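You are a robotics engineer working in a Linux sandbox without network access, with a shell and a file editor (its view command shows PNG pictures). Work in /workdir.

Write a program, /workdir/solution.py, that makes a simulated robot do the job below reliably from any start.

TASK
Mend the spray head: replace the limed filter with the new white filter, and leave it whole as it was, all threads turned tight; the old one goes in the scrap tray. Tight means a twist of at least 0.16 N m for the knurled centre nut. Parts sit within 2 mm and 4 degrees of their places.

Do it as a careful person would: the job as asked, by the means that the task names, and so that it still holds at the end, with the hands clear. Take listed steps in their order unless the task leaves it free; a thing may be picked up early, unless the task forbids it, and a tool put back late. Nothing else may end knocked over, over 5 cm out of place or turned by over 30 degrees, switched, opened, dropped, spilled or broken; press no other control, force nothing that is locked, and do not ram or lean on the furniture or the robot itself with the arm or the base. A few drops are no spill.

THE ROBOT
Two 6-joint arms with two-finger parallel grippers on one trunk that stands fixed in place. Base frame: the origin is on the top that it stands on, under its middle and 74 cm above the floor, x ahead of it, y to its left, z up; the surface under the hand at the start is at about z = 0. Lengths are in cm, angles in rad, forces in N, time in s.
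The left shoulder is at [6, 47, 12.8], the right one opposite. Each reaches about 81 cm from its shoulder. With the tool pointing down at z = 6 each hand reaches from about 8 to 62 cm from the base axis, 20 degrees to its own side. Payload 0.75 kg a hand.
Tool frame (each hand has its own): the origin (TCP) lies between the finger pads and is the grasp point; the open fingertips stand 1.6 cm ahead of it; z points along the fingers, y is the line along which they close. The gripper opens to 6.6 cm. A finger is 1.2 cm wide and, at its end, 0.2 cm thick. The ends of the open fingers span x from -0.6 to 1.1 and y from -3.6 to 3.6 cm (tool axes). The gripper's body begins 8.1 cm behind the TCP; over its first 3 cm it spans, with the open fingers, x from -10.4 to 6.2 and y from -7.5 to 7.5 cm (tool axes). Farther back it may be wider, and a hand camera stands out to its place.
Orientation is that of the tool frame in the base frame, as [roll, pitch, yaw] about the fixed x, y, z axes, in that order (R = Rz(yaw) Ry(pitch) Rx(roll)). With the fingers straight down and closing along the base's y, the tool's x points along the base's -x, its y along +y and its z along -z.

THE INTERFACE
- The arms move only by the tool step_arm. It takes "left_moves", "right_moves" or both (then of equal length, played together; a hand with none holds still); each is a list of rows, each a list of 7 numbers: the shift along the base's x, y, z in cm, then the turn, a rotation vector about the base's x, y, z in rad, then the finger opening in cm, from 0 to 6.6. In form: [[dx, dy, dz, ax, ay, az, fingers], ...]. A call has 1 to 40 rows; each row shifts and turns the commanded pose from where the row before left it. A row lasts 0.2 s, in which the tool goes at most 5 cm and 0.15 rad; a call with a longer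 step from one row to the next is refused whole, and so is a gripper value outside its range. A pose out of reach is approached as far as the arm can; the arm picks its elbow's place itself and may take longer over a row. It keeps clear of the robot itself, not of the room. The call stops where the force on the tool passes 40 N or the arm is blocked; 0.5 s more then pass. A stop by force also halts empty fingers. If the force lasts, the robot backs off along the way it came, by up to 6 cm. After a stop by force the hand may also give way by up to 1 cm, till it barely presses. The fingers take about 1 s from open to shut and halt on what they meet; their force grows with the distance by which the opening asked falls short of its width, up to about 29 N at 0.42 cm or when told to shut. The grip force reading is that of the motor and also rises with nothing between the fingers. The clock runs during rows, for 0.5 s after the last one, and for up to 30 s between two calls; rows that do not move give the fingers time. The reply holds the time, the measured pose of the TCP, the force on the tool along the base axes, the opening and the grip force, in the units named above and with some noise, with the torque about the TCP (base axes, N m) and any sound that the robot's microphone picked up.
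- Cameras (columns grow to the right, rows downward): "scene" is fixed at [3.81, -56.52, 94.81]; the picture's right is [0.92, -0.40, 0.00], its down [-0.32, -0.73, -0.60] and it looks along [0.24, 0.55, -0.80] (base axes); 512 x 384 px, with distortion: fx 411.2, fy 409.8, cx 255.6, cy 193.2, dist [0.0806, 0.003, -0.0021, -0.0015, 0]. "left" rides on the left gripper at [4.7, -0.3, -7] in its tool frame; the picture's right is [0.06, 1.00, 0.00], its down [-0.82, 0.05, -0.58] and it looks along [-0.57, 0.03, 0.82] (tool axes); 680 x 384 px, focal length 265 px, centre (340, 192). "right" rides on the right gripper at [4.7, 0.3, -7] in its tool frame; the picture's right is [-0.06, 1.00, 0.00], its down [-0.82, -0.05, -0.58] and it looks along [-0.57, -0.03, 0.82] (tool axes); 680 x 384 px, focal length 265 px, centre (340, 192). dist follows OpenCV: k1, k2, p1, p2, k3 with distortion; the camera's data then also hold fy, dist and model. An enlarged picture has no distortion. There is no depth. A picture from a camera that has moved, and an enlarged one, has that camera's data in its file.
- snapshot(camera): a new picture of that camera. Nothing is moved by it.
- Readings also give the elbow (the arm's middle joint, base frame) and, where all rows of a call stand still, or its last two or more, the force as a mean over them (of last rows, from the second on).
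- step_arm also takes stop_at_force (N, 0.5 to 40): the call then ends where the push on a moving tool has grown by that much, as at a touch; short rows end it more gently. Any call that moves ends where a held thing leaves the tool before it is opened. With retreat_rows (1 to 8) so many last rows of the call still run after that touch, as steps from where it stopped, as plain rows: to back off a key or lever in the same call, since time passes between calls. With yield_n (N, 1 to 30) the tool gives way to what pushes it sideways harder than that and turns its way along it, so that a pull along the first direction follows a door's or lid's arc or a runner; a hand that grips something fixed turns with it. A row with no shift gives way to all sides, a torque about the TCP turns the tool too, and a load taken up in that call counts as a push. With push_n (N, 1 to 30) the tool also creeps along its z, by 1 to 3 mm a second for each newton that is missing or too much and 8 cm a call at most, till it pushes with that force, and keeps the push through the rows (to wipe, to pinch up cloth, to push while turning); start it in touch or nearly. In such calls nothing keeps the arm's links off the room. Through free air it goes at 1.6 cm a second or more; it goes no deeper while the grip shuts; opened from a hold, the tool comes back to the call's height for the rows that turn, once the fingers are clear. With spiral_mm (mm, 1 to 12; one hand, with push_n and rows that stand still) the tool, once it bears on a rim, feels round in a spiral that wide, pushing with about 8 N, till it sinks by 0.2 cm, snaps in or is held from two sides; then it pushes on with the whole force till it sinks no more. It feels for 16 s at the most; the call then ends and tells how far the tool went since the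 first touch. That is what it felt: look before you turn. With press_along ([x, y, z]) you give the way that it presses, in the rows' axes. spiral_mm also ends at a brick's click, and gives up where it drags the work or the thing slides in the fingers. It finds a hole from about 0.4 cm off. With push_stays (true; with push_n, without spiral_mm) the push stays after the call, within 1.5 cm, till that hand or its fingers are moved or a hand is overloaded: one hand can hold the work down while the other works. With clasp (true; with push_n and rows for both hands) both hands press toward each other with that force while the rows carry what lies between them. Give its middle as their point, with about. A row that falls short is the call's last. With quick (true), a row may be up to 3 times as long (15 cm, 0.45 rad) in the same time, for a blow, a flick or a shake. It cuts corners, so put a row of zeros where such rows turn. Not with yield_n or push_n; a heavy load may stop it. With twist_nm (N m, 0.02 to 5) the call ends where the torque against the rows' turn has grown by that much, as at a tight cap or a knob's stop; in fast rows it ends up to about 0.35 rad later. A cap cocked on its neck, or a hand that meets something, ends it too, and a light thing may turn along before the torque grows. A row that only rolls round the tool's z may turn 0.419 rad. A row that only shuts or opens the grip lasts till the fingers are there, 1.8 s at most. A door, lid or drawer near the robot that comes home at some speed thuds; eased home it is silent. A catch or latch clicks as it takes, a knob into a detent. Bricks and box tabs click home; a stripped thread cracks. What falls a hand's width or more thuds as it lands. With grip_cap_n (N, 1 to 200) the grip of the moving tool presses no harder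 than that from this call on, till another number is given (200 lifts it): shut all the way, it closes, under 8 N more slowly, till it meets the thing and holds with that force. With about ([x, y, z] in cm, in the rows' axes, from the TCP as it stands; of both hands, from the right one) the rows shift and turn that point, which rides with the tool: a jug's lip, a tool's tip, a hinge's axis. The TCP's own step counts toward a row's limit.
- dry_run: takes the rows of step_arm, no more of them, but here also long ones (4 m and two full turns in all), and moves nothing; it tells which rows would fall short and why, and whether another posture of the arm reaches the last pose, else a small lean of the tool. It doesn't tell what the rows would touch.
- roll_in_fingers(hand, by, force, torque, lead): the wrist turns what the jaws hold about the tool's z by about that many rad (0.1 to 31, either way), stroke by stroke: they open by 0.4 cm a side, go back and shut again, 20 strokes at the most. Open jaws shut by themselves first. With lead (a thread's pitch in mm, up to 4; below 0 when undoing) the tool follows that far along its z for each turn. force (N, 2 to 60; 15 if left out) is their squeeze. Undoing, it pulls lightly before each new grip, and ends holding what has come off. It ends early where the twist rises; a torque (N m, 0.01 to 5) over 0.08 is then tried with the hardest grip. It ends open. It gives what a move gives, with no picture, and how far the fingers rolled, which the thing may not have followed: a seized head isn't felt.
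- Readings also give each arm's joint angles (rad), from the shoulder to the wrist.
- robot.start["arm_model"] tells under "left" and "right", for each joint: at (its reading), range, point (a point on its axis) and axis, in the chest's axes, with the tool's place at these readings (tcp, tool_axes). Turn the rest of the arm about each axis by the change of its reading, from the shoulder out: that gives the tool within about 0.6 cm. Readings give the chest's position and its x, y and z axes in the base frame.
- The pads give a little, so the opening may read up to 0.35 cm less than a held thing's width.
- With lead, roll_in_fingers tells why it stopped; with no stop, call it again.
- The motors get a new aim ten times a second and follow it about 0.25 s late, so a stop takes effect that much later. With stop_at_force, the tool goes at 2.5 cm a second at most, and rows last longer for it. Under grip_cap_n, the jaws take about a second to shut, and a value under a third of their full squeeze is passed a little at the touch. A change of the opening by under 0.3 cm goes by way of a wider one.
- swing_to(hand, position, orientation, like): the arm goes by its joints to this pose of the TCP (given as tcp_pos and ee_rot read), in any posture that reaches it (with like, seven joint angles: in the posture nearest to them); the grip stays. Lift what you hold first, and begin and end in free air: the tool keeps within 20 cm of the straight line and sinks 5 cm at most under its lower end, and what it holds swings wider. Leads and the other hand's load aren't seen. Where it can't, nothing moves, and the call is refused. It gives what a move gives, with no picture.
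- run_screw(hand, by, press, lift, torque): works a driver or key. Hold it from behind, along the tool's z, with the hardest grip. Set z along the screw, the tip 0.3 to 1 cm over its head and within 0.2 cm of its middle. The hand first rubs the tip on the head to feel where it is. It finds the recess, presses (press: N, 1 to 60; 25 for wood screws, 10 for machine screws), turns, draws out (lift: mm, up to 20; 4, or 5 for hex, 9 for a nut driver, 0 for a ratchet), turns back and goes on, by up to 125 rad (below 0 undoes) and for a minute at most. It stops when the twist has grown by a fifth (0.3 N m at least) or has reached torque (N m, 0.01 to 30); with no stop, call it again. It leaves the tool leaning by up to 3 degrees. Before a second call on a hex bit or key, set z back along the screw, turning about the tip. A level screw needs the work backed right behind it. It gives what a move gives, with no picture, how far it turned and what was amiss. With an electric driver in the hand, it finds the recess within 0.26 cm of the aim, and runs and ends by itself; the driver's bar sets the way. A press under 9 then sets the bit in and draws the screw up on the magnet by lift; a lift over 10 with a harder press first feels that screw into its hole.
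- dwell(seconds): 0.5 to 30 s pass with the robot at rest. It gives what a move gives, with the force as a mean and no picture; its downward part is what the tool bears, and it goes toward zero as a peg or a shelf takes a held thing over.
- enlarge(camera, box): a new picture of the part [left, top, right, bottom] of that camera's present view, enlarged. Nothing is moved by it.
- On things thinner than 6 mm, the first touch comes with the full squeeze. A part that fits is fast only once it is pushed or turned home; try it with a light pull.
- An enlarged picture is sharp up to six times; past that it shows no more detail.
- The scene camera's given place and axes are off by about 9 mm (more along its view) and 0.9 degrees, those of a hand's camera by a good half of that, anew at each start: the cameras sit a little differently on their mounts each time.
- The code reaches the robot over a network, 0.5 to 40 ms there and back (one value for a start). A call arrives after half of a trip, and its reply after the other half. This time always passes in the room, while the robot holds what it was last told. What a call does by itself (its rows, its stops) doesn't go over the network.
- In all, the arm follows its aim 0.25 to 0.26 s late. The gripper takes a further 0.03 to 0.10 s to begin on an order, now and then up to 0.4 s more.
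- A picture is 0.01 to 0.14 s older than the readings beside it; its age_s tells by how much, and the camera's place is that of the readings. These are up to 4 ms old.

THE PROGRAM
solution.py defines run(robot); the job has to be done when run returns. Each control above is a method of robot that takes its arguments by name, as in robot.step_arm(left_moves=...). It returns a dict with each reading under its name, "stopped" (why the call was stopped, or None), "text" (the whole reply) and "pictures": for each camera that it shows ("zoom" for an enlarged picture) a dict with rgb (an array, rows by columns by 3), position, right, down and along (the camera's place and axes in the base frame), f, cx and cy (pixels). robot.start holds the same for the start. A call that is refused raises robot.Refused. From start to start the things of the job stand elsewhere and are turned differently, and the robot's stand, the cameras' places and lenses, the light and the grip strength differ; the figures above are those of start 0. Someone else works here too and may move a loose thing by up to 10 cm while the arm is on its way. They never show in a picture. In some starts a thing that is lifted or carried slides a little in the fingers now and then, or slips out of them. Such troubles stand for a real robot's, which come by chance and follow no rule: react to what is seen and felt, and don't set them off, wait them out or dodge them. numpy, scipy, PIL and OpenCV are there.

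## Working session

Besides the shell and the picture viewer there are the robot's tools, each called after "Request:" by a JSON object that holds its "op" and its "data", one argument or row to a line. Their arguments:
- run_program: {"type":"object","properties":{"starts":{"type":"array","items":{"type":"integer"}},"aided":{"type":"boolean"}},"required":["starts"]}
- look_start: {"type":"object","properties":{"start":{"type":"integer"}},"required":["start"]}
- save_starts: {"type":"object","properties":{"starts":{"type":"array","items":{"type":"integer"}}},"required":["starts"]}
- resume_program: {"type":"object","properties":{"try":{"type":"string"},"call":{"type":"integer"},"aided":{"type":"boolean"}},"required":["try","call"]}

Start 0 reads:
time_s: 0.0
left_tcp_pos: [40.1, 41.12, 28.64]
left_ee_rot: [3.138, -0.009, -3.141]
left_contact_force: [-0.3, 0.2, -0.6]
left_wrist_torque: [0.01, -0.03, 0.02]
left_finger_gap: 6.6
left_gripper_force: 0.1
left_joint angles: [0.173, -0.021, 0.0, 1.4, -0.002, 1.772, 0.171]
left_elbow: [11.15, 45.89, 42.98]
right_tcp_pos: [30.06, -47.02, 32.61]
right_ee_rot: [-3.14, -0.007, -3.14]
right_contact_force: [-0.1, 0.0, 0.1]
right_wrist_torque: [0.0, 0.05, 0.05]
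right_finger_gap: 6.6
right_gripper_force: 0.0
right_joint angles: [0.002, -0.335, 0.0, 1.583, -0.002, 1.901, -0.002]
right_elbow: [1.78, -47.16, 43.13]
chest position: [-0.0, -0.01, 12.8]
chest axes: [[1.0, 0.0, 0.0], [0.0, 1.0, 0.0], [0.0, 0.0, 1.0]]
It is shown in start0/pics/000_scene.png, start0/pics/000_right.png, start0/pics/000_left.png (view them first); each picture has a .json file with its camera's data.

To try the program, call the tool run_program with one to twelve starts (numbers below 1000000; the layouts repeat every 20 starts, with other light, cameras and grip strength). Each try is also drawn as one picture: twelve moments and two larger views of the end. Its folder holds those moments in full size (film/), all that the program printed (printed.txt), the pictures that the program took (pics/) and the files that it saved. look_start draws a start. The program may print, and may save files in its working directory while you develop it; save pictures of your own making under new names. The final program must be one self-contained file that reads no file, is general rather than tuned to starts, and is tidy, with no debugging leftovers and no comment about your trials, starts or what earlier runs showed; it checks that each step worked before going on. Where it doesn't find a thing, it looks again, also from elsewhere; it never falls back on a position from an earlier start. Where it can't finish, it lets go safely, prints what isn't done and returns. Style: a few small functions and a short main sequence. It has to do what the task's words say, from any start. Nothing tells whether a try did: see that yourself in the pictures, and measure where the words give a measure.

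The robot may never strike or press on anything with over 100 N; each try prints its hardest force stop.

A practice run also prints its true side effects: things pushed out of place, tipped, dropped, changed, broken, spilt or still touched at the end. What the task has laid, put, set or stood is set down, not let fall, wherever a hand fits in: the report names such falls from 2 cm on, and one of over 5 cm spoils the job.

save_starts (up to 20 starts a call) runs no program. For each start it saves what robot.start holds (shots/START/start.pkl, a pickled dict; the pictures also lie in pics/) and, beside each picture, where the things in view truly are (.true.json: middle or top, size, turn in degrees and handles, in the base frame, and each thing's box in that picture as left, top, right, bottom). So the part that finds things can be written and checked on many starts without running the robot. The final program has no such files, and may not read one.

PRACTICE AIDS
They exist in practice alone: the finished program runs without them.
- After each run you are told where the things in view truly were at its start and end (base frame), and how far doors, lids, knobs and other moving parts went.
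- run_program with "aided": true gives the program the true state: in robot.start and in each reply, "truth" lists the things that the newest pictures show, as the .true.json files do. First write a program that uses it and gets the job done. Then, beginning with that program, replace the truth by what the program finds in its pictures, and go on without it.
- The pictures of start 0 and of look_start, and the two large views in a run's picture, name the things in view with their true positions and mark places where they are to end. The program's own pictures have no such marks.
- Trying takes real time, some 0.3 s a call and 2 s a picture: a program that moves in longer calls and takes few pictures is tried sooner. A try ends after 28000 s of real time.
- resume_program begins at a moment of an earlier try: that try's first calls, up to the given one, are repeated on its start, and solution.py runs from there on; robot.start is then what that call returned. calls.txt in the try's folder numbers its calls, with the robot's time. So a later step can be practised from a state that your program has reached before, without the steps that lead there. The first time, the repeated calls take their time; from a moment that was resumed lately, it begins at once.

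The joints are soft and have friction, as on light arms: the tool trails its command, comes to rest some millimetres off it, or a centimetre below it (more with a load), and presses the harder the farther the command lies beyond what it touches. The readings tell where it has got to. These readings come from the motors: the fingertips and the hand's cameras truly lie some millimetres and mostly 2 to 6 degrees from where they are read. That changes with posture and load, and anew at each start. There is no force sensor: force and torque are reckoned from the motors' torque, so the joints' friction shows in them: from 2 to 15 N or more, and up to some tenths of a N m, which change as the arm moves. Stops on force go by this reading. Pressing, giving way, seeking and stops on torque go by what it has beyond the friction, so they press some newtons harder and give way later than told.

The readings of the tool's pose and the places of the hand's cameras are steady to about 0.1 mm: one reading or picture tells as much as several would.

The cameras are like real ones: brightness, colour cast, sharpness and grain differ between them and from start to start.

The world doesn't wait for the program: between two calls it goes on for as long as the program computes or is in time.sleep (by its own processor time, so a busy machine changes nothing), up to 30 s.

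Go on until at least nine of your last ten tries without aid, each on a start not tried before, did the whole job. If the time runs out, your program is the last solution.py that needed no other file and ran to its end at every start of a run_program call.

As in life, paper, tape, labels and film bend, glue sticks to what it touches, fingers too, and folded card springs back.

```bash
cd /workdir; ls -laR . | head -50; cat start0/pics/*.json; nproc; free -g; python3 -c "import sys, numpy, scipy, cv2, PIL; print(sys.version, numpy.__version__, scipy.__version__, cv2.__version__, PIL.__version__)"
```

```text
.:
total 16
drwxr-xr-x  4 agent agent 4096 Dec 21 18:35 .
drwxr-xr-x 22 root  root  4096 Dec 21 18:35 ..
drwxr-xr-x  2 agent agent 4096 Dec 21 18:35 pics
drwxr-xr-x  3 agent agent 4096 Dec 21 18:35 start0

./pics:
total 8
drwxr-xr-x 2 agent agent 4096 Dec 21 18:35 .
drwxr-xr-x 4 agent agent 4096 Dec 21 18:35 ..

./start0:
total 12
drwxr-xr-x 3 agent agent 4096 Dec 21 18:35 .
drwxr-xr-x 4 agent agent 4096 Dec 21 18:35 ..
drwxr-xr-x 2 agent agent 4096 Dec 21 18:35 pics

./start0/pics:
total 840
drwxr-xr-x 2 agent agent   4096 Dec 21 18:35 .
drwxr-xr-x 3 agent agent   4096 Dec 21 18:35 ..
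-rw-r--r-- 1 agent agent    194 Jan  1  1970 000_left.json
-rw-r--r-- 1 agent agent 298402 Jan  1  1970 000_left.png
-rw-r--r-- 1 agent agent    198 Jan  1  1970 000_right.json
-rw-r--r-- 1 agent agent 264435 Jan  1  1970 000_right.png
-rw-r--r-- 1 agent agent    272 Jan  1  1970 000_scene.json
-rw-r--r-- 1 agent agent 273360 Jan  1  1970 000_scene.png
{"position": [35.47, 40.8, 35.63], "right": [-0.0602, 0.9982, 0.0037], "down": [0.8214, 0.0474, 0.5683], "along": [0.5671, 0.0372, -0.8228], "f": 265.4, "cx": 340.0, "cy": 192.0, "age_s": 0.017}{"position": [25.35, -46.79, 39.65], "right": [0.0585, 0.9983, -0.0028], "down": [0.8207, -0.0465, 0.5694], "along": [0.5684, -0.0356, -0.8221], "f": 265.4, "cx": 340.0, "cy": 192.0, "age_s": 0.046}{"position": [3.81, -56.52, 94.81], "right": [0.915, -0.4033, 0.0], "down": [-0.3212, -0.7288, -0.6047], "along": [0.2439, 0.5534, -0.7964], "f": 411.2, "cx": 255.6, "cy": 193.2, "fy": 409.8, "dist": [0.0806, 0.003, -0.0021, -0.0015, 0], "model": "radial", "age_s": 0.089}2
               total        used        free      shared  buff/cache   available
Mem:               3           0           3           0           0           3
Swap:              0           0           0
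3.13.15 (main, Aug  5 2026, 12:25:43) [GCC 15.3.0] 2.3.5 1.16.1 4.12.0 12.3.0
```

View /workdir/start0/pics/000_scene.png

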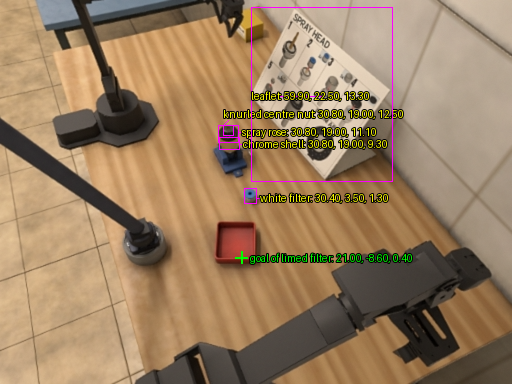

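View /workdir/start0/pics/000_right.png

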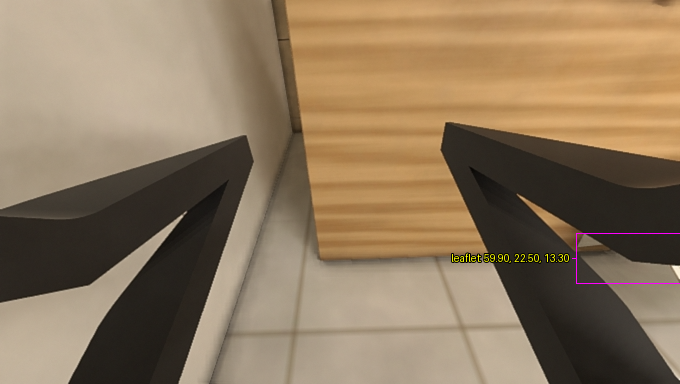

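View /workdir/start0/pics/000_left.png

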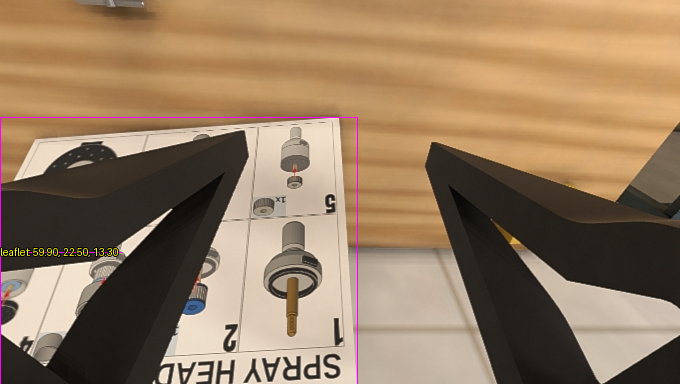

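Request:
{"op": "save_starts", "data": {
  "starts": [0,1,2,3,4,5,6,7,8,9,10,11,12,13,14,15,16,17,18,19]
}}

```text
shots/0: start.pkl, pics/000_scene.true.json, pics/000_right.true.json, pics/000_left.true.json
shots/1: start.pkl, pics/000_scene.true.json, pics/000_right.true.json, pics/000_left.true.json
shots/2: start.pkl, pics/000_scene.true.json, pics/000_right.true.json, pics/000_left.true.json
shots/3: start.pkl, pics/000_scene.true.json, pics/000_right.true.json, pics/000_left.true.json
shots/4: start.pkl, pics/000_scene.true.json, pics/000_right.true.json, pics/000_left.true.json
shots/5: start.pkl, pics/000_scene.true.json, pics/000_right.true.json, pics/000_left.true.json
shots/6: start.pkl, pics/000_scene.true.json, pics/000_right.true.json, pics/000_left.true.json
shots/7: start.pkl, pics/000_scene.true.json, pics/000_right.true.json, pics/000_left.true.json
shots/8: start.pkl, pics/000_scene.true.json, pics/000_right.true.json, pics/000_left.true.json
shots/9: start.pkl, pics/000_scene.true.json, pics/000_right.true.json, pics/000_left.true.json
shots/10: start.pkl, pics/000_scene.true.json, pics/000_right.true.json, pics/000_left.true.json
shots/11: start.pkl, pics/000_scene.true.json, pics/000_right.true.json, pics/000_left.true.json
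shots/12: start.pkl, pics/000_scene.true.json, pics/000_right.true.json, pics/000_left.true.json
shots/13: start.pkl, pics/000_scene.true.json, pics/000_right.true.json, pics/000_left.true.json
shots/14: start.pkl, pics/000_scene.true.json, pics/000_right.true.json, pics/000_left.true.json
shots/15: start.pkl, pics/000_scene.true.json, pics/000_right.true.json, pics/000_left.true.json
shots/16: start.pkl, pics/000_scene.true.json, pics/000_right.true.json, pics/000_left.true.json
shots/17: start.pkl, pics/000_scene.true.json, pics/000_right.true.json, pics/000_left.true.json
shots/18: start.pkl, pics/000_scene.true.json, pics/000_right.true.json, pics/000_left.true.json
shots/19: start.pkl, pics/000_scene.true.json, pics/000_right.true.json, pics/000_left.true.json
```

```bash
cd /workdir; ls -R shots/0; cat shots/0/pics/*.true.json; python3 -c "
import pickle
d=pickle.load(open('shots/0/start.pkl','rb'))
for k,v in d.items():
    if k=='pictures':
        for c,p in v.items(): print(c,{a:(b if a!='rgb' else b.shape) for a,b in p.items()})
    else: print(k,repr(v))
"
```

```text
shots/0:
pics
start.pkl

shots/0/pics:
000_left.json
000_left.png
000_left.true.json
000_right.json
000_right.png
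000_right.true.json
000_scene.json
000_scene.png
000_scene.true.json
{"time_s": 0.0, "things": [{"name": "white filter", "centre": [30.4, 3.5, 1.3], "size": [3.3, 3.3, 2.5], "yaw": -171.0, "tilt": 0, "foot_top_z": [0.0, 2.5]}, {"name": "chrome shell", "centre": [30.8, 19.0, 9.3], "size": [5.4, 5.4, 3.0], "yaw": -90.0, "tilt": 0, "foot_top_z": [7.8, 10.8]}, {"name": "spray rose", "centre": [30.8, 19.0, 11.1], "size": [5.5, 5.5, 1.4], "yaw": -90.0, "tilt": 0, "foot_top_z": [10.4, 11.8]}, {"name": "knurled centre nut", "centre": [30.8, 19.0, 12.5], "size": [2.7, 2.7, 1.4], "yaw": -90.0, "tilt": 0, "foot_top_z": [11.8, 13.2]}, {"name": "scrap tray", "top": [21.0, -8.6, 0.4], "size": [10.4, 9.4], "yaw": -115.0}, {"name": "leaflet", "centre": [59.9, 22.5, 13.3], "size": [42.0, 19.3, 26.5], "yaw": -83.0, "tilt": 0, "foot_top_z": [0.0, 26.5], "box": [0, 117, 357, 384]}]}{"time_s": 0.0, "things": [{"name": "white filter", "centre": [30.4, 3.5, 1.3], "size": [3.3, 3.3, 2.5], "yaw": -171.0, "tilt": 0, "foot_top_z": [0.0, 2.5]}, {"name": "chrome shell", "centre": [30.8, 19.0, 9.3], "size": [5.4, 5.4, 3.0], "yaw": -90.0, "tilt": 0, "foot_top_z": [7.8, 10.8]}, {"name": "spray rose", "centre": [30.8, 19.0, 11.1], "size": [5.5, 5.5, 1.4], "yaw": -90.0, "tilt": 0, "foot_top_z": [10.4, 11.8]}, {"name": "knurled centre nut", "centre": [30.8, 19.0, 12.5], "size": [2.7, 2.7, 1.4], "yaw": -90.0, "tilt": 0, "foot_top_z": [11.8, 13.2]}, {"name": "scrap tray", "top": [21.0, -8.6, 0.4], "size": [10.4, 9.4], "yaw": -115.0}, {"name": "leaflet", "centre": [59.9, 22.5, 13.3], "size": [42.0, 19.3, 26.5], "yaw": -83.0, "tilt": 0, "foot_top_z": [0.0, 26.5], "box": [576, 233, 680, 283]}]}{"time_s": 0.0, "things": [{"name": "white filter", "centre": [30.4, 3.5, 1.3], "size": [3.3, 3.3, 2.5], "yaw": -171.0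, "tilt": 0, "foot_top_z": [0.0, 2.5], "box": [244, 188, 256, 203]}, {"name": "chrome shell", "centre": [30.8, 19.0, 9.3], "size": [5.4, 5.4, 3.0], "yaw": -90.0, "tilt": 0, "foot_top_z": [7.8, 10.8], "box": [219, 137, 239, 149]}, {"name": "spray rose", "centre": [30.8, 19.0, 11.1], "size": [5.5, 5.5, 1.4], "yaw": -90.0, "tilt": 0, "foot_top_z": [10.4, 11.8], "box": [218, 125, 238, 142]}, {"name": "knurled centre nut", "centre": [30.8, 19.0, 12.5], "size": [2.7, 2.7, 1.4], "yaw": -90.0, "tilt": 0, "foot_top_z": [11.8, 13.2], "box": [223, 125, 233, 135]}, {"name": "scrap tray", "top": [21.0, -8.6, 0.4], "size": [10.4, 9.4], "yaw": -115.0}, {"name": "leaflet", "centre": [59.9, 22.5, 13.3], "size": [42.0, 19.3, 26.5], "yaw": -83.0, "tilt": 0, "foot_top_z": [0.0, 26.5], "box": [251, 7, 392, 181]}]}stopped None
text 'time_s: 0.0\nleft_tcp_pos: [40.1, 41.12, 28.64]\nleft_ee_rot: [3.138, -0.009, -3.141]\nleft_contact_force: [-0.3, 0.2, -0.6]\nleft_wrist_torque: [0.01, -0.03, 0.02]\nleft_finger_gap: 6.6\nleft_gripper_force: 0.1\nleft_joint angles: [0.173, -0.021, 0.0, 1.4, -0.002, 1.772, 0.171]\nleft_elbow: [11.15, 45.89, 42.98]\nright_tcp_pos: [30.06, -47.02, 32.61]\nright_ee_rot: [-3.14, -0.007, -3.14]\nright_contact_force: [-0.1, 0.0, 0.1]\nright_wrist_torque: [0.0, 0.05, 0.05]\nright_finger_gap: 6.6\nright_gripper_force: 0.0\nright_joint angles: [0.002, -0.335, 0.0, 1.583, -0.002, 1.901, -0.002]\nright_elbow: [1.78, -47.16, 43.13]\nchest position: [-0.0, -0.01, 12.8]\nchest axes: [[1.0, 0.0, 0.0], [0.0, 1.0, 0.0], [0.0, 0.0, 1.0]]'
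time_s 0.0
left_tcp_pos [40.1, 41.12, 28.64]
left_ee_rot [3.138, -0.009, -3.141]
left_contact_force [-0.3, 0.2, -0.6]
left_wrist_torque [0.01, -0.03, 0.02]
left_finger_gap 6.6
left_gripper_force 0.1
left_joint angles [0.173, -0.021, 0.0, 1.4, -0.002, 1.772, 0.171]
left_elbow [11.15, 45.89, 42.98]
right_tcp_pos [30.06, -47.02, 32.61]
right_ee_rot [-3.14, -0.007, -3.14]
right_contact_force [-0.1, 0.0, 0.1]
right_wrist_torque [0.0, 0.05, 0.05]
right_finger_gap 6.6
right_gripper_force 0.0
right_joint angles [0.002, -0.335, 0.0, 1.583, -0.002, 1.901, -0.002]
right_elbow [1.78, -47.16, 43.13]
chest position [-0.0, -0.01, 12.8]
chest axes [[1.0, 0.0, 0.0], [0.0, 1.0, 0.0], [0.0, 0.0, 1.0]]
scene {'position': array([  3.81, -56.52,  94.81]), 'right': array([ 0.915 , -0.4033,  0.    ]), 'down': array([-0.3212, -0.7288, -0.6047]), 'along': array([ 0.2439,  0.5534, -0.7964]), 'f': 411.2, 'cx': 255.6, 'cy': 193.2, 'fy': 409.8, 'dist': array([ 0.0806,  0.003 , -0.0021, -0.0015,  0.    ]), 'model': 'radial', 'age_s': 0.089, 'rgb': (384, 512, 3)}
right {'position': array([ 25.35, -46.79,  39.65]), 'right': array([ 0.0585,  0.9983, -0.0028]), 'down': array([ 0.8207, -0.0465,  0.5694]), 'along': array([ 0.5684, -0.0356, -0.8221]), 'f': 265.4, 'cx': 340.0, 'cy': 192.0, 'age_s': 0.046, 'rgb': (384, 680, 3)}
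left {'position': array([35.47, 40.8 , 35.63]), 'right': array([-0.0602,  0.9982,  0.0037]), 'down': array([0.8214, 0.0474, 0.5683]), 'along': array([ 0.5671,  0.0372, -0.8228]), 'f': 265.4, 'cx': 340.0, 'cy': 192.0, 'age_s': 0.017, 'rgb': (384, 680, 3)}
arm_model {'left': {'at': [0.17209, -0.02059, 0.0, 1.40028, -0.00209, 1.77151, 0.17157], 'range': [[-3.05433, 3.05433], [-1.81514, 1.22173], [0.0, 0.0], [0.03491, 3.10669], [-3.05433, 3.05433], [-1.8326, 2.19911], [-3.05433, 3.05433]], 'point': [[6.0, 47.0, -4.8], [6.0, 47.0, 0.0], [6.0, 47.0, 0.0], [11.26, 46.09, 30.12], [30.6, 42.72, 33.92], [40.28, 41.04, 35.82], [40.18, 41.08, 25.34]], 'axis': [[0.0, 0.0, -1.0], [0.1712, 0.9852, 0.0], [0.0, 0.0, 0.0], [0.1712, 0.9852, 0.0], [-0.9673, 0.1681, -0.1899], [0.1708, 0.9853, 0.0021], [0.0092, -0.0037, 1.0]], 'slides': [False, False, False, False, False, False, False], 'tcp': [40.1, 41.12, 15.84], 'tool_axes': [[-1.0, -0.0007, 0.0084], [-0.0007, 1.0, 0.0037], [-0.0084, 0.0037, -1.0]]}, 'right': {'at': [0.00122, -0.33475, 0.0, 1.58336, -0.00192, 1.90049, -0.00157], 'range': [[-3.05433, 3.05433], [-1.81514, 1.22173], [0.0, 0.0], [0.03491, 3.10669], [-3.05433, 3.05433], [-1.8326, 2.19911], [-3.05433, 3.05433]], 'point': [[6.0, -47.0, -4.8], [6.0, -47.0, 0.0], [6.0, -47.0, 0.0], [1.77, -47.0, 30.29], [20.74, -46.98, 36.63], [30.23, -46.97, 39.79], [30.15, -46.99, 29.32]], 'axis': [[0.0, 0.0, 1.0], [-0.0011, 1.0, 0.0], [0.0, 0.0, 0.0], [-0.0011, 1.0, 0.0], [0.9486, 0.0011, 0.3166], [-0.0005, 1.0, -0.0018], [-0.0076, -0.0018, -1.0]], 'slides': [False, False, False, False, False, False, False], 'tcp': [30.08, -47.01, 19.82], 'tool_axes': [[-1.0, -0.0013, 0.0068], [-0.0013, 1.0, -0.0018], [-0.0068, -0.0018, -1.0]]}}
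```

```bash
cd /workdir; python3 -c "
import json,pickle
from PIL import Image
import numpy as np
W=Image.new('RGB',(512*4,384*5))
for s in range(20):
    d=pickle.load(open(f'shots/{s}/start.pkl','rb'))
    W.paste(Image.fromarray(d['pictures']['scene']['rgb']),((s%4)*512,(s//4)*384))
    t=json.load(open(f'shots/{s}/pics/000_scene.true.json'))
    print(s, d['left_tcp_pos'], d['right_tcp_pos'], d['pictures']['scene']['position'])
W.save('pics/all_scene.png')
"
```

```text
0 [40.1, 41.12, 28.64] [30.06, -47.02, 32.61] [  3.81 -56.52  94.81]
1 [28.45, 5.85, 28.41] [29.96, -18.97, 31.33] [-23.37 -52.75  79.36]
2 [27.14, 10.23, 28.5] [29.54, -19.57, 28.59] [-26.37 -58.29  68.66]
3 [27.94, 7.83, 28.48] [31.6, -15.93, 28.57] [-22.27 -59.92  68.96]
4 [30.42, 28.79, 28.68] [30.01, -47.0, 32.65] [-46.59  47.66  69.4 ]
5 [39.69, 47.0, 28.2] [39.21, -38.46, 28.61] [-22.67 -32.58  97.1 ]
6 [29.07, 36.51, 32.32] [30.01, -46.96, 32.61] [-13.97 -50.23  99.78]
7 [30.55, 17.92, 28.53] [28.71, -4.36, 28.48] [-71.83 -48.18  97.26]
8 [30.15, 18.64, 28.6] [27.78, -8.33, 28.44] [-28.88  68.88  92.92]
9 [31.18, 16.98, 31.07] [28.57, -4.99, 28.42] [-18.31 -34.93  81.25]
10 [31.8, 33.08, 28.71] [30.06, -46.95, 32.64] [-19.99  36.65  97.05]
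11 [28.99, 20.4, 28.63] [30.07, -46.97, 32.58] [-16.26 -58.43  93.37]
12 [29.75, 19.3, 28.59] [27.45, -9.43, 28.48] [-33.72  52.34  59.78]
13 [26.4, 12.15, 30.62] [27.7, -8.58, 28.52] [  6.35 -10.86  97.95]
14 [27.68, 31.42, 35.7] [30.06, -46.99, 32.66] [-37.74  48.49  68.22]
15 [31.48, 33.97, 32.03] [30.05, -46.97, 32.61] [-40.88 -52.32  84.51]
16 [30.04, 18.89, 28.54] [27.0, -10.63, 28.49] [-30.74  35.14  69.95]
17 [28.63, 20.91, 30.9] [28.77, -3.99, 28.38] [-21.91 -29.23  75.47]
18 [25.88, 13.2, 30.93] [27.53, -9.24, 30.61] [-16.53  38.6   81.21]
19 [29.06, 33.41, 28.69] [30.01, -46.98, 32.59] [-30.63  55.19  69.68]
```

View /workdir/pics/all_scene.png

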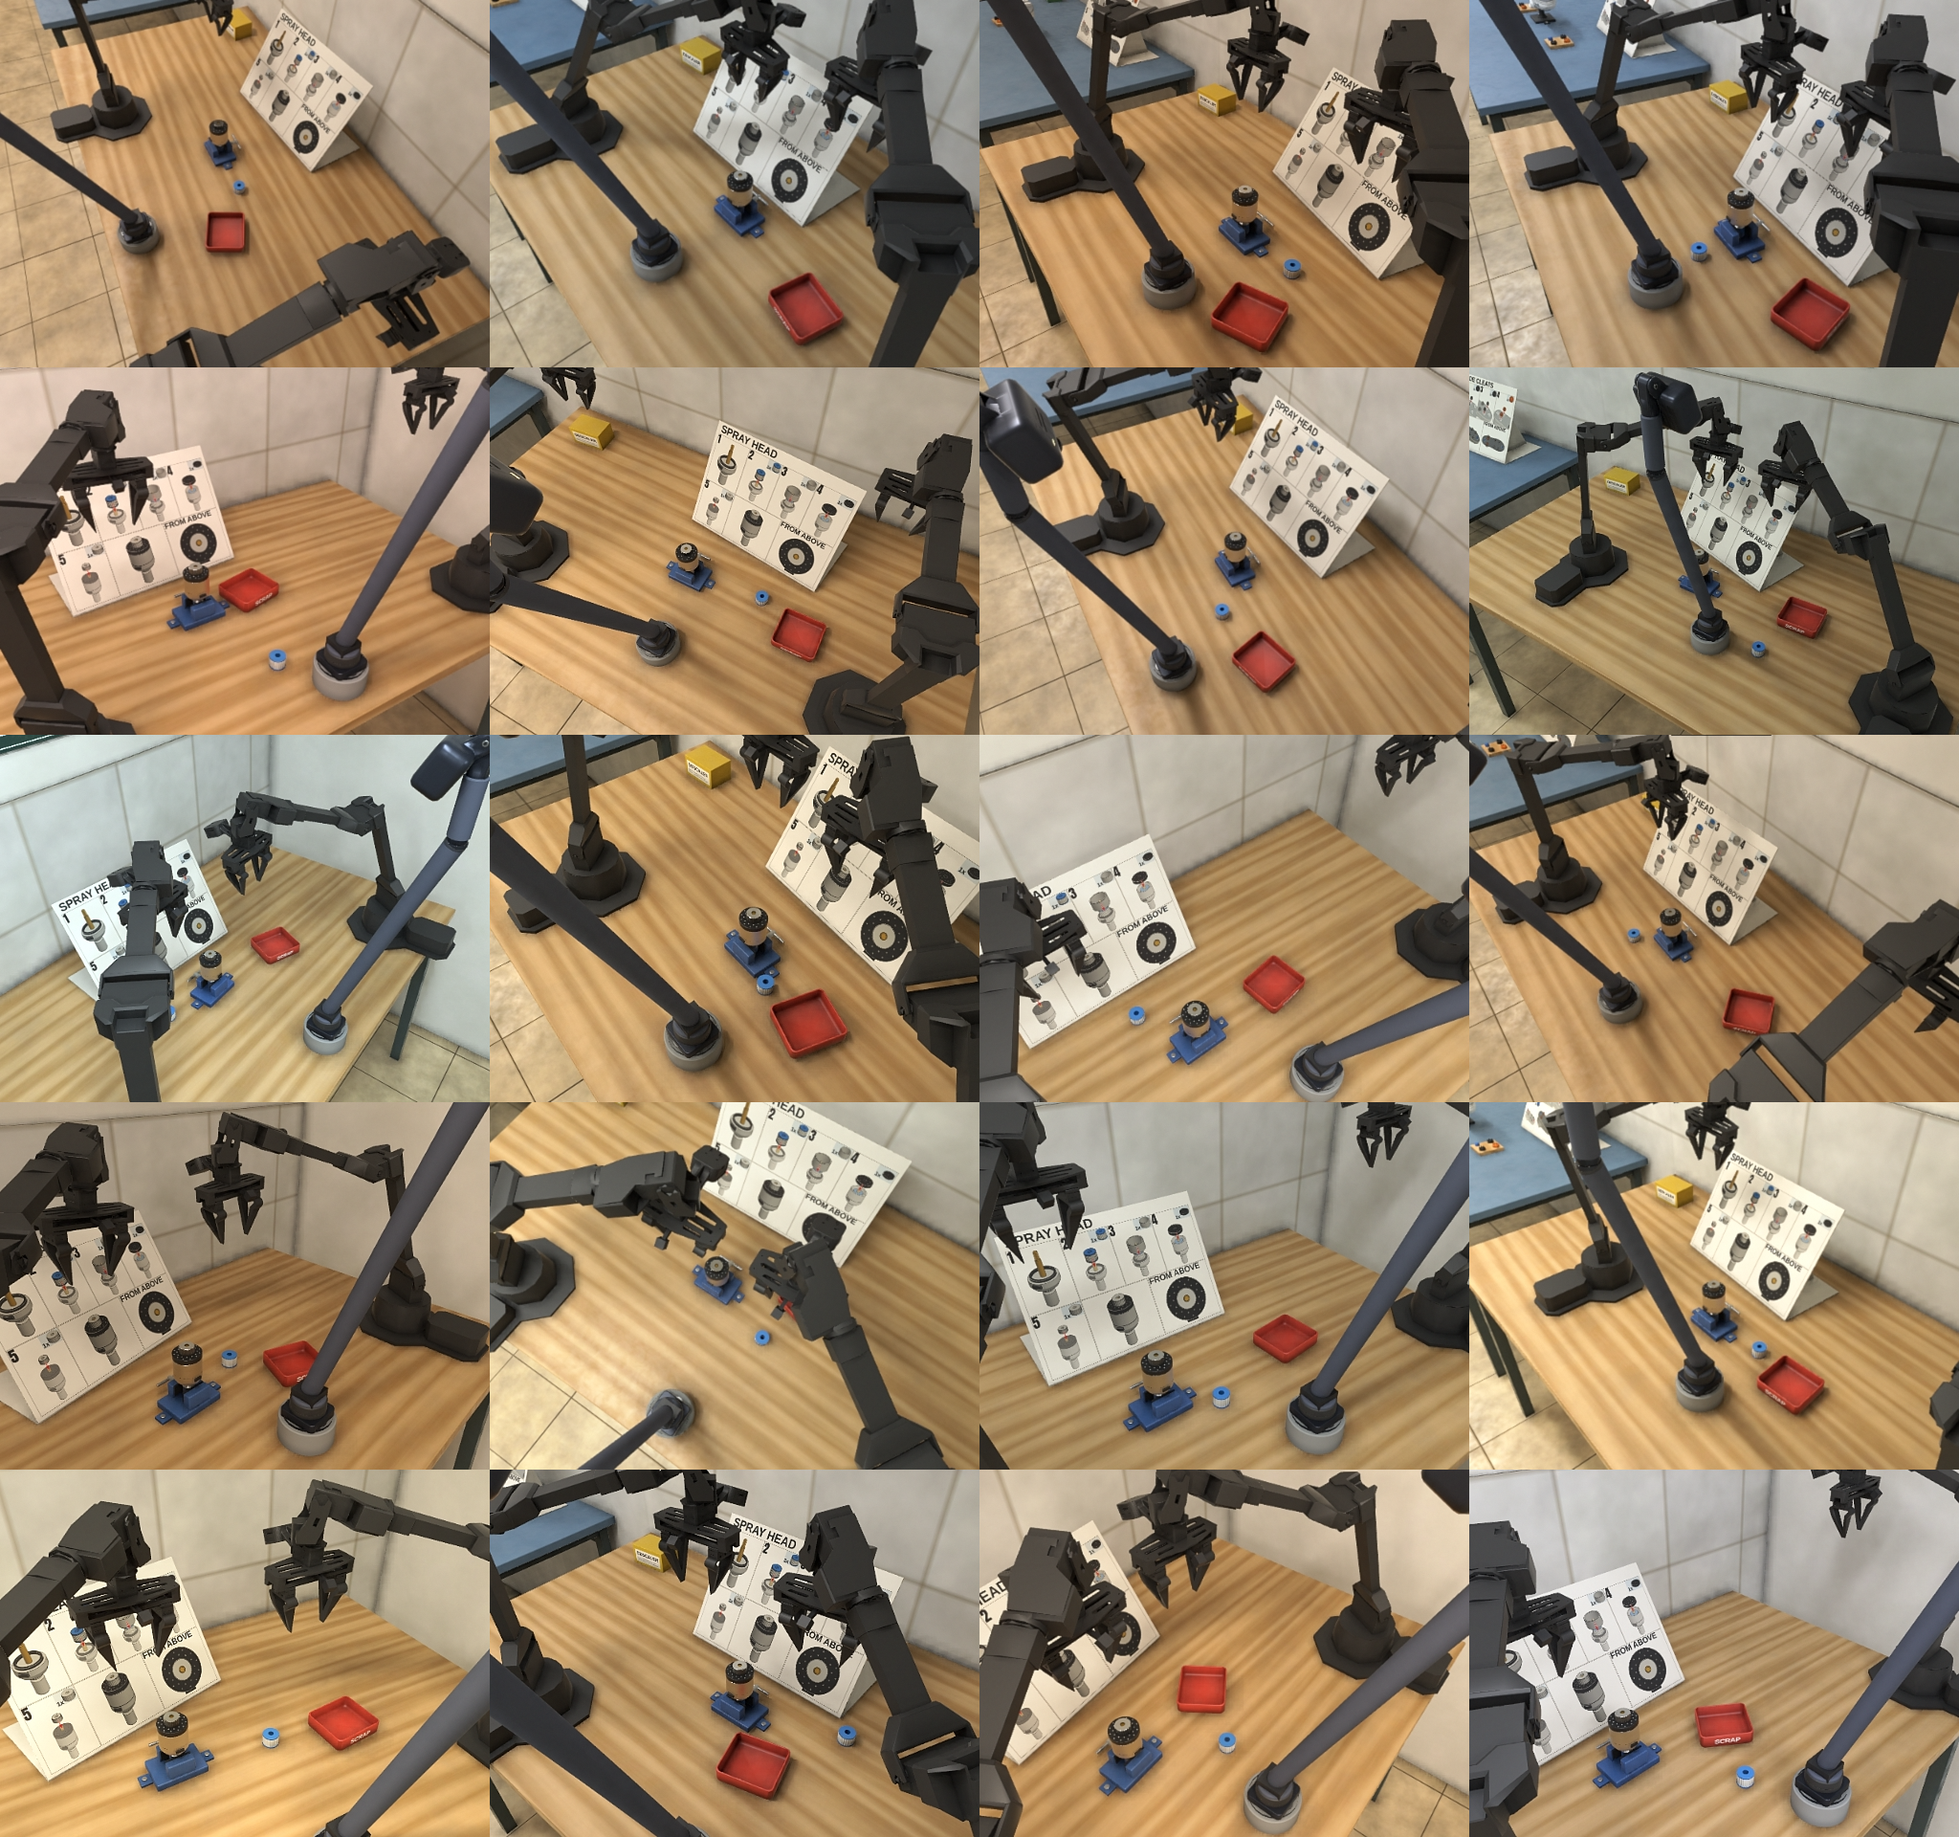

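```bash
cd /workdir; python3 -c "
import json
for s in range(20):
    t=json.load(open(f'shots/{s}/pics/000_scene.true.json'))
    print(s)
    for th in t['things']: print('    ',th['name'],th.get('centre',th.get('top')),th['size'],th['yaw'],th.get('foot_top_z'),th.get('box'))
"
```

```text
0
     white filter [30.4, 3.5, 1.3] [3.3, 3.3, 2.5] -171.0 [0.0, 2.5] [244, 188, 256, 203]
     chrome shell [30.8, 19.0, 9.3] [5.4, 5.4, 3.0] -90.0 [7.8, 10.8] [219, 137, 239, 149]
     spray rose [30.8, 19.0, 11.1] [5.5, 5.5, 1.4] -90.0 [10.4, 11.8] [218, 125, 238, 142]
     knurled centre nut [30.8, 19.0, 12.5] [2.7, 2.7, 1.4] -90.0 [11.8, 13.2] [223, 125, 233, 135]
     scrap tray [21.0, -8.6, 0.4] [10.4, 9.4] -115.0 None None
     leaflet [59.9, 22.5, 13.3] [42.0, 19.3, 26.5] -83.0 [0.0, 26.5] [251, 7, 392, 181]
1
     white filter [26.0, 3.1, 1.3] [3.3, 3.3, 2.5] -175.0 [0.0, 2.5] None
     chrome shell [20.8, -1.0, 9.3] [5.4, 5.4, 3.0] -90.0 [7.8, 10.8] [248, 195, 275, 211]
     spray rose [20.8, -1.0, 11.1] [5.5, 5.5, 1.4] -90.0 [10.4, 11.8] [248, 179, 276, 201]
     knurled centre nut [20.8, -1.0, 12.5] [2.7, 2.7, 1.4] -90.0 [11.8, 13.2] [255, 178, 268, 192]
     scrap tray [15.4, -26.9, 0.4] [10.4, 9.4] -101.0 None None
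     leaflet [39.3, 8.7, 13.3] [42.0, 19.3, 26.5] -91.0 [0.0, 26.5] [212, 26, 403, 238]
     scrap tray [15.4, -26.9, 1.5] [11.0, 10.0, 3.0] -101.0 [0.0, 3.0] [291, 284, 370, 361]
2
     white filter [22.2, -10.2, 1.3] [3.3, 3.3, 2.5] 72.0 [0.0, 2.5] [317, 271, 336, 292]
     chrome shell [20.8, 4.0, 9.3] [5.4, 5.4, 3.0] -90.0 [7.8, 10.8] [264, 209, 291, 228]
     spray rose [20.8, 4.0, 11.1] [5.5, 5.5, 1.4] -90.0 [10.4, 11.8] [264, 196, 292, 216]
     knurled centre nut [20.8, 4.0, 12.5] [2.7, 2.7, 1.4] -90.0 [11.8, 13.2] [271, 194, 284, 207]
     scrap tray [8.2, -14.7, 0.4] [10.4, 9.4] 114.0 None None
     leaflet [48.0, -2.1, 13.3] [42.0, 19.3, 26.5] -100.0 [0.0, 26.5] [306, 68, 519, 293]
     scrap tray [8.2, -14.7, 1.5] [11.0, 10.0, 3.0] 114.0 [0.0, 3.0] [242, 294, 323, 368]
3
     white filter [11.1, 3.9, 1.3] [3.3, 3.3, 2.5] -155.0 [0.0, 2.5] [231, 253, 248, 274]
     chrome shell [20.8, 4.0, 9.3] [5.4, 5.4, 3.0] -90.0 [7.8, 10.8] [269, 212, 298, 231]
     spray rose [20.8, 4.0, 11.1] [5.5, 5.5, 1.4] -90.0 [10.4, 11.8] [269, 198, 298, 219]
     knurled centre nut [20.8, 4.0, 12.5] [2.7, 2.7, 1.4] -90.0 [11.8, 13.2] [277, 196, 292, 210]
     scrap tray [21.1, -19.4, 0.4] [10.4, 9.4] 19.0 None None
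     leaflet [41.6, 3.9, 13.3] [42.0, 19.3, 26.5] -90.0 [0.0, 26.5] [276, 75, 496, 301]
     scrap tray [21.1, -19.4, 1.5] [11.0, 10.0, 3.0] 19.0 [0.0, 3.0] [314, 290, 398, 367]
4
     white filter [9.2, 7.6, 1.3] [3.3, 3.3, 2.5] 3.0 [0.0, 2.5] [281, 295, 299, 317]
     chrome shell [30.8, 14.0, 9.3] [5.4, 5.4, 3.0] -90.0 [7.8, 10.8] [191, 218, 219, 237]
     spray rose [30.8, 14.0, 11.1] [5.5, 5.5, 1.4] -90.0 [10.4, 11.8] [191, 207, 219, 225]
     knurled centre nut [30.8, 14.0, 12.5] [2.7, 2.7, 1.4] -90.0 [11.8, 13.2] [197, 204, 211, 217]
     scrap tray [31.4, 0.7, 0.4] [10.4, 9.4] -78.0 None None
     leaflet [55.1, 17.3, 13.3] [42.0, 19.3, 26.5] -87.0 [0.0, 26.5] [50, 80, 244, 261]
     scrap tray [31.4, 0.7, 1.5] [11.0, 10.0, 3.0] -78.0 [0.0, 3.0] [228, 210, 292, 256]
5
     white filter [23.0, -16.5, 1.3] [3.3, 3.3, 2.5] 166.0 [0.0, 2.5] [278, 233, 291, 249]
     chrome shell [20.8, 4.0, 9.3] [5.4, 5.4, 3.0] -90.0 [7.8, 10.8] [196, 197, 218, 211]
     spray rose [20.8, 4.0, 11.1] [5.5, 5.5, 1.4] -90.0 [10.4, 11.8] [194, 183, 217, 204]
     knurled centre nut [20.8, 4.0, 12.5] [2.7, 2.7, 1.4] -90.0 [11.8, 13.2] [199, 184, 211, 197]
     scrap tray [18.1, -28.8, 0.4] [10.4, 9.4] -88.0 None None
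     descaler carton [51.8, 61.0, 3.0] [11.0, 7.5, 6.0] -85.0 [0.0, 6.0] [82, 48, 131, 87]
     scrap tray [18.1, -28.8, 1.5] [11.0, 10.0, 3.0] -88.0 [0.0, 3.0] [294, 251, 352, 309]
     leaflet [44.1, -8.4, 13.3] [42.0, 19.3, 26.5] -98.0 [0.0, 26.5] [211, 54, 395, 235]
6
     white filter [16.3, 8.1, 1.3] [3.3, 3.3, 2.5] 126.0 [0.0, 2.5] [246, 247, 260, 264]
     chrome shell [25.8, 19.0, 9.3] [5.4, 5.4, 3.0] -90.0 [7.8, 10.8] [256, 186, 279, 200]
     spray rose [25.8, 19.0, 11.1] [5.5, 5.5, 1.4] -90.0 [10.4, 11.8] [256, 172, 280, 192]
     knurled centre nut [25.8, 19.0, 12.5] [2.7, 2.7, 1.4] -90.0 [11.8, 13.2] [262, 172, 273, 184]
     scrap tray [18.4, -8.0, 0.4] [10.4, 9.4] -75.0 None None
     leaflet [51.3, 27.7, 13.3] [42.0, 19.3, 26.5] -84.0 [0.0, 26.5] [261, 27, 430, 221]
7
     white filter [3.3, -12.5, 1.3] [3.3, 3.3, 2.5] -73.0 [0.0, 2.5] [295, 286, 309, 304]
     chrome shell [15.8, 14.0, 9.3] [5.4, 5.4, 3.0] -90.0 [7.8, 10.8] [240, 201, 251, 215]
     spray rose [15.8, 14.0, 11.1] [5.5, 5.5, 1.4] -90.0 [10.4, 11.8] [235, 192, 251, 206]
     knurled centre nut [15.8, 14.0, 12.5] [2.7, 2.7, 1.4] -90.0 [11.8, 13.2] [236, 190, 245, 200]
     scrap tray [19.5, -17.0, 0.4] [10.4, 9.4] -86.0 None None
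     leaflet [38.7, 15.3, 13.3] [42.0, 19.3, 26.5] -107.0 [0.0, 26.5] [221, 91, 351, 235]
     scrap tray [19.5, -17.0, 1.5] [11.0, 10.0, 3.0] -86.0 [0.0, 3.0] [321, 240, 374, 284]
8
     white filter [33.8, 17.1, 1.3] [3.3, 3.3, 2.5] -125.0 [0.0, 2.5] [178, 283, 184, 300]
     chrome shell [30.8, 4.0, 9.3] [5.4, 5.4, 3.0] -90.0 [7.8, 10.8] [209, 238, 232, 253]
     spray rose [30.8, 4.0, 11.1] [5.5, 5.5, 1.4] -90.0 [10.4, 11.8] [208, 226, 232, 244]
     knurled centre nut [30.8, 4.0, 12.5] [2.7, 2.7, 1.4] -90.0 [11.8, 13.2] [214, 225, 226, 236]
     scrap tray [26.9, -19.3, 0.4] [10.4, 9.4] -112.0 None None
     scrap tray [26.9, -19.3, 1.5] [11.0, 10.0, 3.0] -112.0 [0.0, 3.0] [262, 200, 313, 240]
     leaflet [53.7, 3.0, 13.3] [42.0, 19.3, 26.5] -95.0 [0.0, 26.5] [53, 108, 238, 279]
9
     white filter [17.6, 1.1, 1.3] [3.3, 3.3, 2.5] 15.0 [0.0, 2.5] [279, 251, 297, 272]
     chrome shell [20.8, 9.0, 9.3] [5.4, 5.4, 3.0] -90.0 [7.8, 10.8] [260, 196, 290, 216]
     spray rose [20.8, 9.0, 11.1] [5.5, 5.5, 1.4] -90.0 [10.4, 11.8] [260, 180, 291, 206]
     knurled centre nut [20.8, 9.0, 12.5] [2.7, 2.7, 1.4] -90.0 [11.8, 13.2] [268, 180, 284, 196]
     scrap tray [18.1, -9.8, 0.4] [10.4, 9.4] 163.0 None None
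     leaflet [47.9, 5.3, 13.3] [42.0, 19.3, 26.5] -94.0 [0.0, 26.5] [288, 8, 520, 263]
     scrap tray [18.1, -9.8, 1.5] [11.0, 10.0, 3.0] 163.0 [0.0, 3.0] [292, 265, 374, 339]
10
     white filter [32.9, 21.6, 1.3] [3.3, 3.3, 2.5] -18.0 [0.0, 2.5] [156, 284, 173, 303]
     chrome shell [20.8, 14.0, 9.3] [5.4, 5.4, 3.0] -90.0 [7.8, 10.8] [212, 296, 240, 313]
     spray rose [20.8, 14.0, 11.1] [5.5, 5.5, 1.4] -90.0 [10.4, 11.8] [211, 278, 240, 306]
     knurled centre nut [20.8, 14.0, 12.5] [2.7, 2.7, 1.4] -90.0 [11.8, 13.2] [218, 280, 233, 297]
     scrap tray [20.9, -7.1, 0.4] [10.4, 9.4] -82.0 None None
     leaflet [50.0, 21.9, 13.3] [42.0, 19.3, 26.5] -90.0 [0.0, 26.5] [-8, 101, 226, 329]
11
     white filter [13.2, 17.2, 1.3] [3.3, 3.3, 2.5] 15.0 [0.0, 2.5] [166, 203, 179, 218]
     chrome shell [20.8, 9.0, 9.3] [5.4, 5.4, 3.0] -90.0 [7.8, 10.8] [200, 194, 222, 207]
     spray rose [20.8, 9.0, 11.1] [5.5, 5.5, 1.4] -90.0 [10.4, 11.8] [199, 181, 221, 200]
     knurled centre nut [20.8, 9.0, 12.5] [2.7, 2.7, 1.4] -90.0 [11.8, 13.2] [204, 181, 216, 192]
     scrap tray [23.4, -20.5, 0.4] [10.4, 9.4] -51.0 None None
     leaflet [40.9, 20.9, 13.3] [42.0, 19.3, 26.5] -86.0 [0.0, 26.5] [181, 51, 324, 221]
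     scrap tray [23.4, -20.5, 1.5] [11.0, 10.0, 3.0] -51.0 [0.0, 3.0] [264, 264, 319, 315]
12
     white filter [24.2, -5.1, 1.3] [3.3, 3.3, 2.5] -24.0 [0.0, 2.5] [231, 259, 248, 278]
     chrome shell [20.8, 9.0, 9.3] [5.4, 5.4, 3.0] -90.0 [7.8, 10.8] [180, 267, 211, 289]
     spray rose [20.8, 9.0, 11.1] [5.5, 5.5, 1.4] -90.0 [10.4, 11.8] [179, 253, 211, 275]
     knurled centre nut [20.8, 9.0, 12.5] [2.7, 2.7, 1.4] -90.0 [11.8, 13.2] [187, 250, 203, 265]
     scrap tray [12.9, -13.7, 0.4] [10.4, 9.4] -111.0 None None
     leaflet [48.5, 12.0, 13.3] [42.0, 19.3, 26.5] -80.0 [0.0, 26.5] [-9, 111, 200, 338]
     scrap tray [12.9, -13.7, 1.5] [11.0, 10.0, 3.0] -111.0 [0.0, 3.0] [275, 249, 333, 298]
13
     white filter [25.3, -7.4, 1.3] [3.3, 3.3, 2.5] 170.0 [0.0, 2.5] [277, 238, 292, 255]
     chrome shell [30.8, 9.0, 9.3] [5.4, 5.4, 3.0] -90.0 [7.8, 10.8] [225, 178, 250, 191]
     spray rose [30.8, 9.0, 11.1] [5.5, 5.5, 1.4] -90.0 [10.4, 11.8] [224, 161, 250, 187]
     knurled centre nut [30.8, 9.0, 12.5] [2.7, 2.7, 1.4] -90.0 [11.8, 13.2] [230, 165, 244, 179]
     scrap tray [39.2, -11.4, 0.4] [10.4, 9.4] -16.0 None None
     scrap tray [39.2, -11.4, 1.5] [11.0, 10.0, 3.0] -16.0 [0.0, 3.0] [301, 203, 321, 230]
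     leaflet [60.3, 7.4, 13.3] [42.0, 19.3, 26.5] -88.0 [0.0, 26.5] [222, -3, 444, 173]
14
     white filter [15.4, 9.0, 1.3] [3.3, 3.3, 2.5] 172.0 [0.0, 2.5] [243, 297, 262, 320]
     chrome shell [20.8, 19.0, 9.3] [5.4, 5.4, 3.0] -90.0 [7.8, 10.8] [169, 276, 203, 299]
     spray rose [20.8, 19.0, 11.1] [5.5, 5.5, 1.4] -90.0 [10.4, 11.8] [169, 260, 202, 286]
     knurled centre nut [20.8, 19.0, 12.5] [2.7, 2.7, 1.4] -90.0 [11.8, 13.2] [176, 259, 193, 276]
     scrap tray [21.1, -12.6, 0.4] [10.4, 9.4] 96.0 None None
     leaflet [47.9, 12.2, 13.3] [42.0, 19.3, 26.5] -91.0 [0.0, 26.5] [14, 91, 256, 298]
15
     white filter [17.5, 0.0, 1.3] [3.3, 3.3, 2.5] 115.0 [0.0, 2.5] [295, 250, 311, 268]
     chrome shell [15.8, 14.0, 9.3] [5.4, 5.4, 3.0] -90.0 [7.8, 10.8] [244, 200, 268, 216]
     spray rose [15.8, 14.0, 11.1] [5.5, 5.5, 1.4] -90.0 [10.4, 11.8] [243, 188, 268, 206]
     knurled centre nut [15.8, 14.0, 12.5] [2.7, 2.7, 1.4] -90.0 [11.8, 13.2] [249, 186, 262, 198]
     scrap tray [15.3, -11.5, 0.4] [10.4, 9.4] -85.0 None None
     leaflet [41.1, 23.6, 13.3] [42.0, 19.3, 26.5] -94.0 [0.0, 26.5] [231, 49, 394, 229]
16
     white filter [28.2, -4.9, 1.3] [3.3, 3.3, 2.5] 21.0 [0.0, 2.5] [274, 270, 292, 292]
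     chrome shell [30.8, 14.0, 9.3] [5.4, 5.4, 3.0] -90.0 [7.8, 10.8] [165, 269, 198, 293]
     spray rose [30.8, 14.0, 11.1] [5.5, 5.5, 1.4] -90.0 [10.4, 11.8] [163, 253, 197, 280]
     knurled centre nut [30.8, 14.0, 12.5] [2.7, 2.7, 1.4] -90.0 [11.8, 13.2] [170, 252, 188, 269]
     scrap tray [24.7, -20.1, 0.4] [10.4, 9.4] -86.0 None None
     scrap tray [24.7, -20.1, 1.5] [11.0, 10.0, 3.0] -86.0 [0.0, 3.0] [322, 236, 397, 294]
     leaflet [54.2, 17.6, 13.3] [42.0, 19.3, 26.5] -74.0 [0.0, 26.5] [2, 89, 231, 327]
17
     white filter [38.2, -6.7, 1.3] [3.3, 3.3, 2.5] -173.0 [0.0, 2.5] [363, 268, 383, 290]
     chrome shell [30.8, 14.0, 9.3] [5.4, 5.4, 3.0] -90.0 [7.8, 10.8] [247, 217, 276, 236]
     spray rose [30.8, 14.0, 11.1] [5.5, 5.5, 1.4] -90.0 [10.4, 11.8] [246, 200, 276, 224]
     knurled centre nut [30.8, 14.0, 12.5] [2.7, 2.7, 1.4] -90.0 [11.8, 13.2] [254, 200, 269, 215]
     scrap tray [21.3, 3.0, 0.4] [10.4, 9.4] 105.0 None None
     scrap tray [21.3, 3.0, 1.5] [11.0, 10.0, 3.0] 105.0 [0.0, 3.0] [236, 274, 314, 345]
     leaflet [52.1, 17.6, 13.3] [42.0, 19.3, 26.5] -92.0 [0.0, 26.5] [212, 44, 434, 261]
18
     white filter [13.9, -5.3, 1.3] [3.3, 3.3, 2.5] -99.0 [0.0, 2.5] [250, 275, 268, 296]
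     chrome shell [25.8, 9.0, 9.3] [5.4, 5.4, 3.0] -90.0 [7.8, 10.8] [136, 274, 169, 298]
     spray rose [25.8, 9.0, 11.1] [5.5, 5.5, 1.4] -90.0 [10.4, 11.8] [134, 258, 168, 288]
     knurled centre nut [25.8, 9.0, 12.5] [2.7, 2.7, 1.4] -90.0 [11.8, 13.2] [141, 260, 159, 277]
     scrap tray [26.3, -12.9, 0.4] [10.4, 9.4] -55.0 None None
     scrap tray [26.3, -12.9, 1.5] [11.0, 10.0, 3.0] -55.0 [0.0, 3.0] [206, 204, 258, 255]
     leaflet [53.5, 1.4, 13.3] [42.0, 19.3, 26.5] -86.0 [0.0, 26.5] [-9, 51, 189, 309]
19
     white filter [12.4, 5.7, 1.3] [3.3, 3.3, 2.5] 18.0 [0.0, 2.5] [279, 309, 298, 333]
     chrome shell [30.8, 19.0, 9.3] [5.4, 5.4, 3.0] -90.0 [7.8, 10.8] [146, 264, 178, 288]
     spray rose [30.8, 19.0, 11.1] [5.5, 5.5, 1.4] -90.0 [10.4, 11.8] [144, 250, 178, 275]
     knurled centre nut [30.8, 19.0, 12.5] [2.7, 2.7, 1.4] -90.0 [11.8, 13.2] [152, 248, 169, 265]
     scrap tray [25.5, -1.4, 0.4] [10.4, 9.4] -124.0 None None
     leaflet [52.9, 14.3, 13.3] [42.0, 19.3, 26.5] -86.0 [0.0, 26.5] [37, 95, 225, 311]
     scrap tray [25.5, -1.4, 1.5] [11.0, 10.0, 3.0] -124.0 [0.0, 3.0] [235, 244, 297, 291]
```

```bash
cd /workdir; cat > solution.py <<'E'
import numpy as np
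from PIL import Image
def run(robot):
    def z(name, cam, box):
        r = robot.enlarge(camera=cam, box=box)
        p = r['pictures']['zoom']
        print(name, {k:(v if k!='rgb' else v.shape) for k,v in p.items()})
        print(r['text'])
        Image.fromarray(p['rgb']).save(name+'.png')
    r = robot.step_arm(left_moves=[[0,3,1,0,0,0,6.6]]*10)
    print(r['text']); print(r.keys(), r['pictures'].keys())
    z('leaf','scene',[0,85,240,330])
    z('leafa','scene',[30,90,140,220])
    z('leafb','scene',[120,85,230,200])
    z('leafc','scene',[20,190,140,320])
    z('leafd','scene',[120,170,235,280])
    z('head','scene',[140,240,230,345])
    z('filter','scene',[250,255,320,310])
    print([m for m in dir(robot) if not m.startswith('_')])
E
```

```text
(no output)
```

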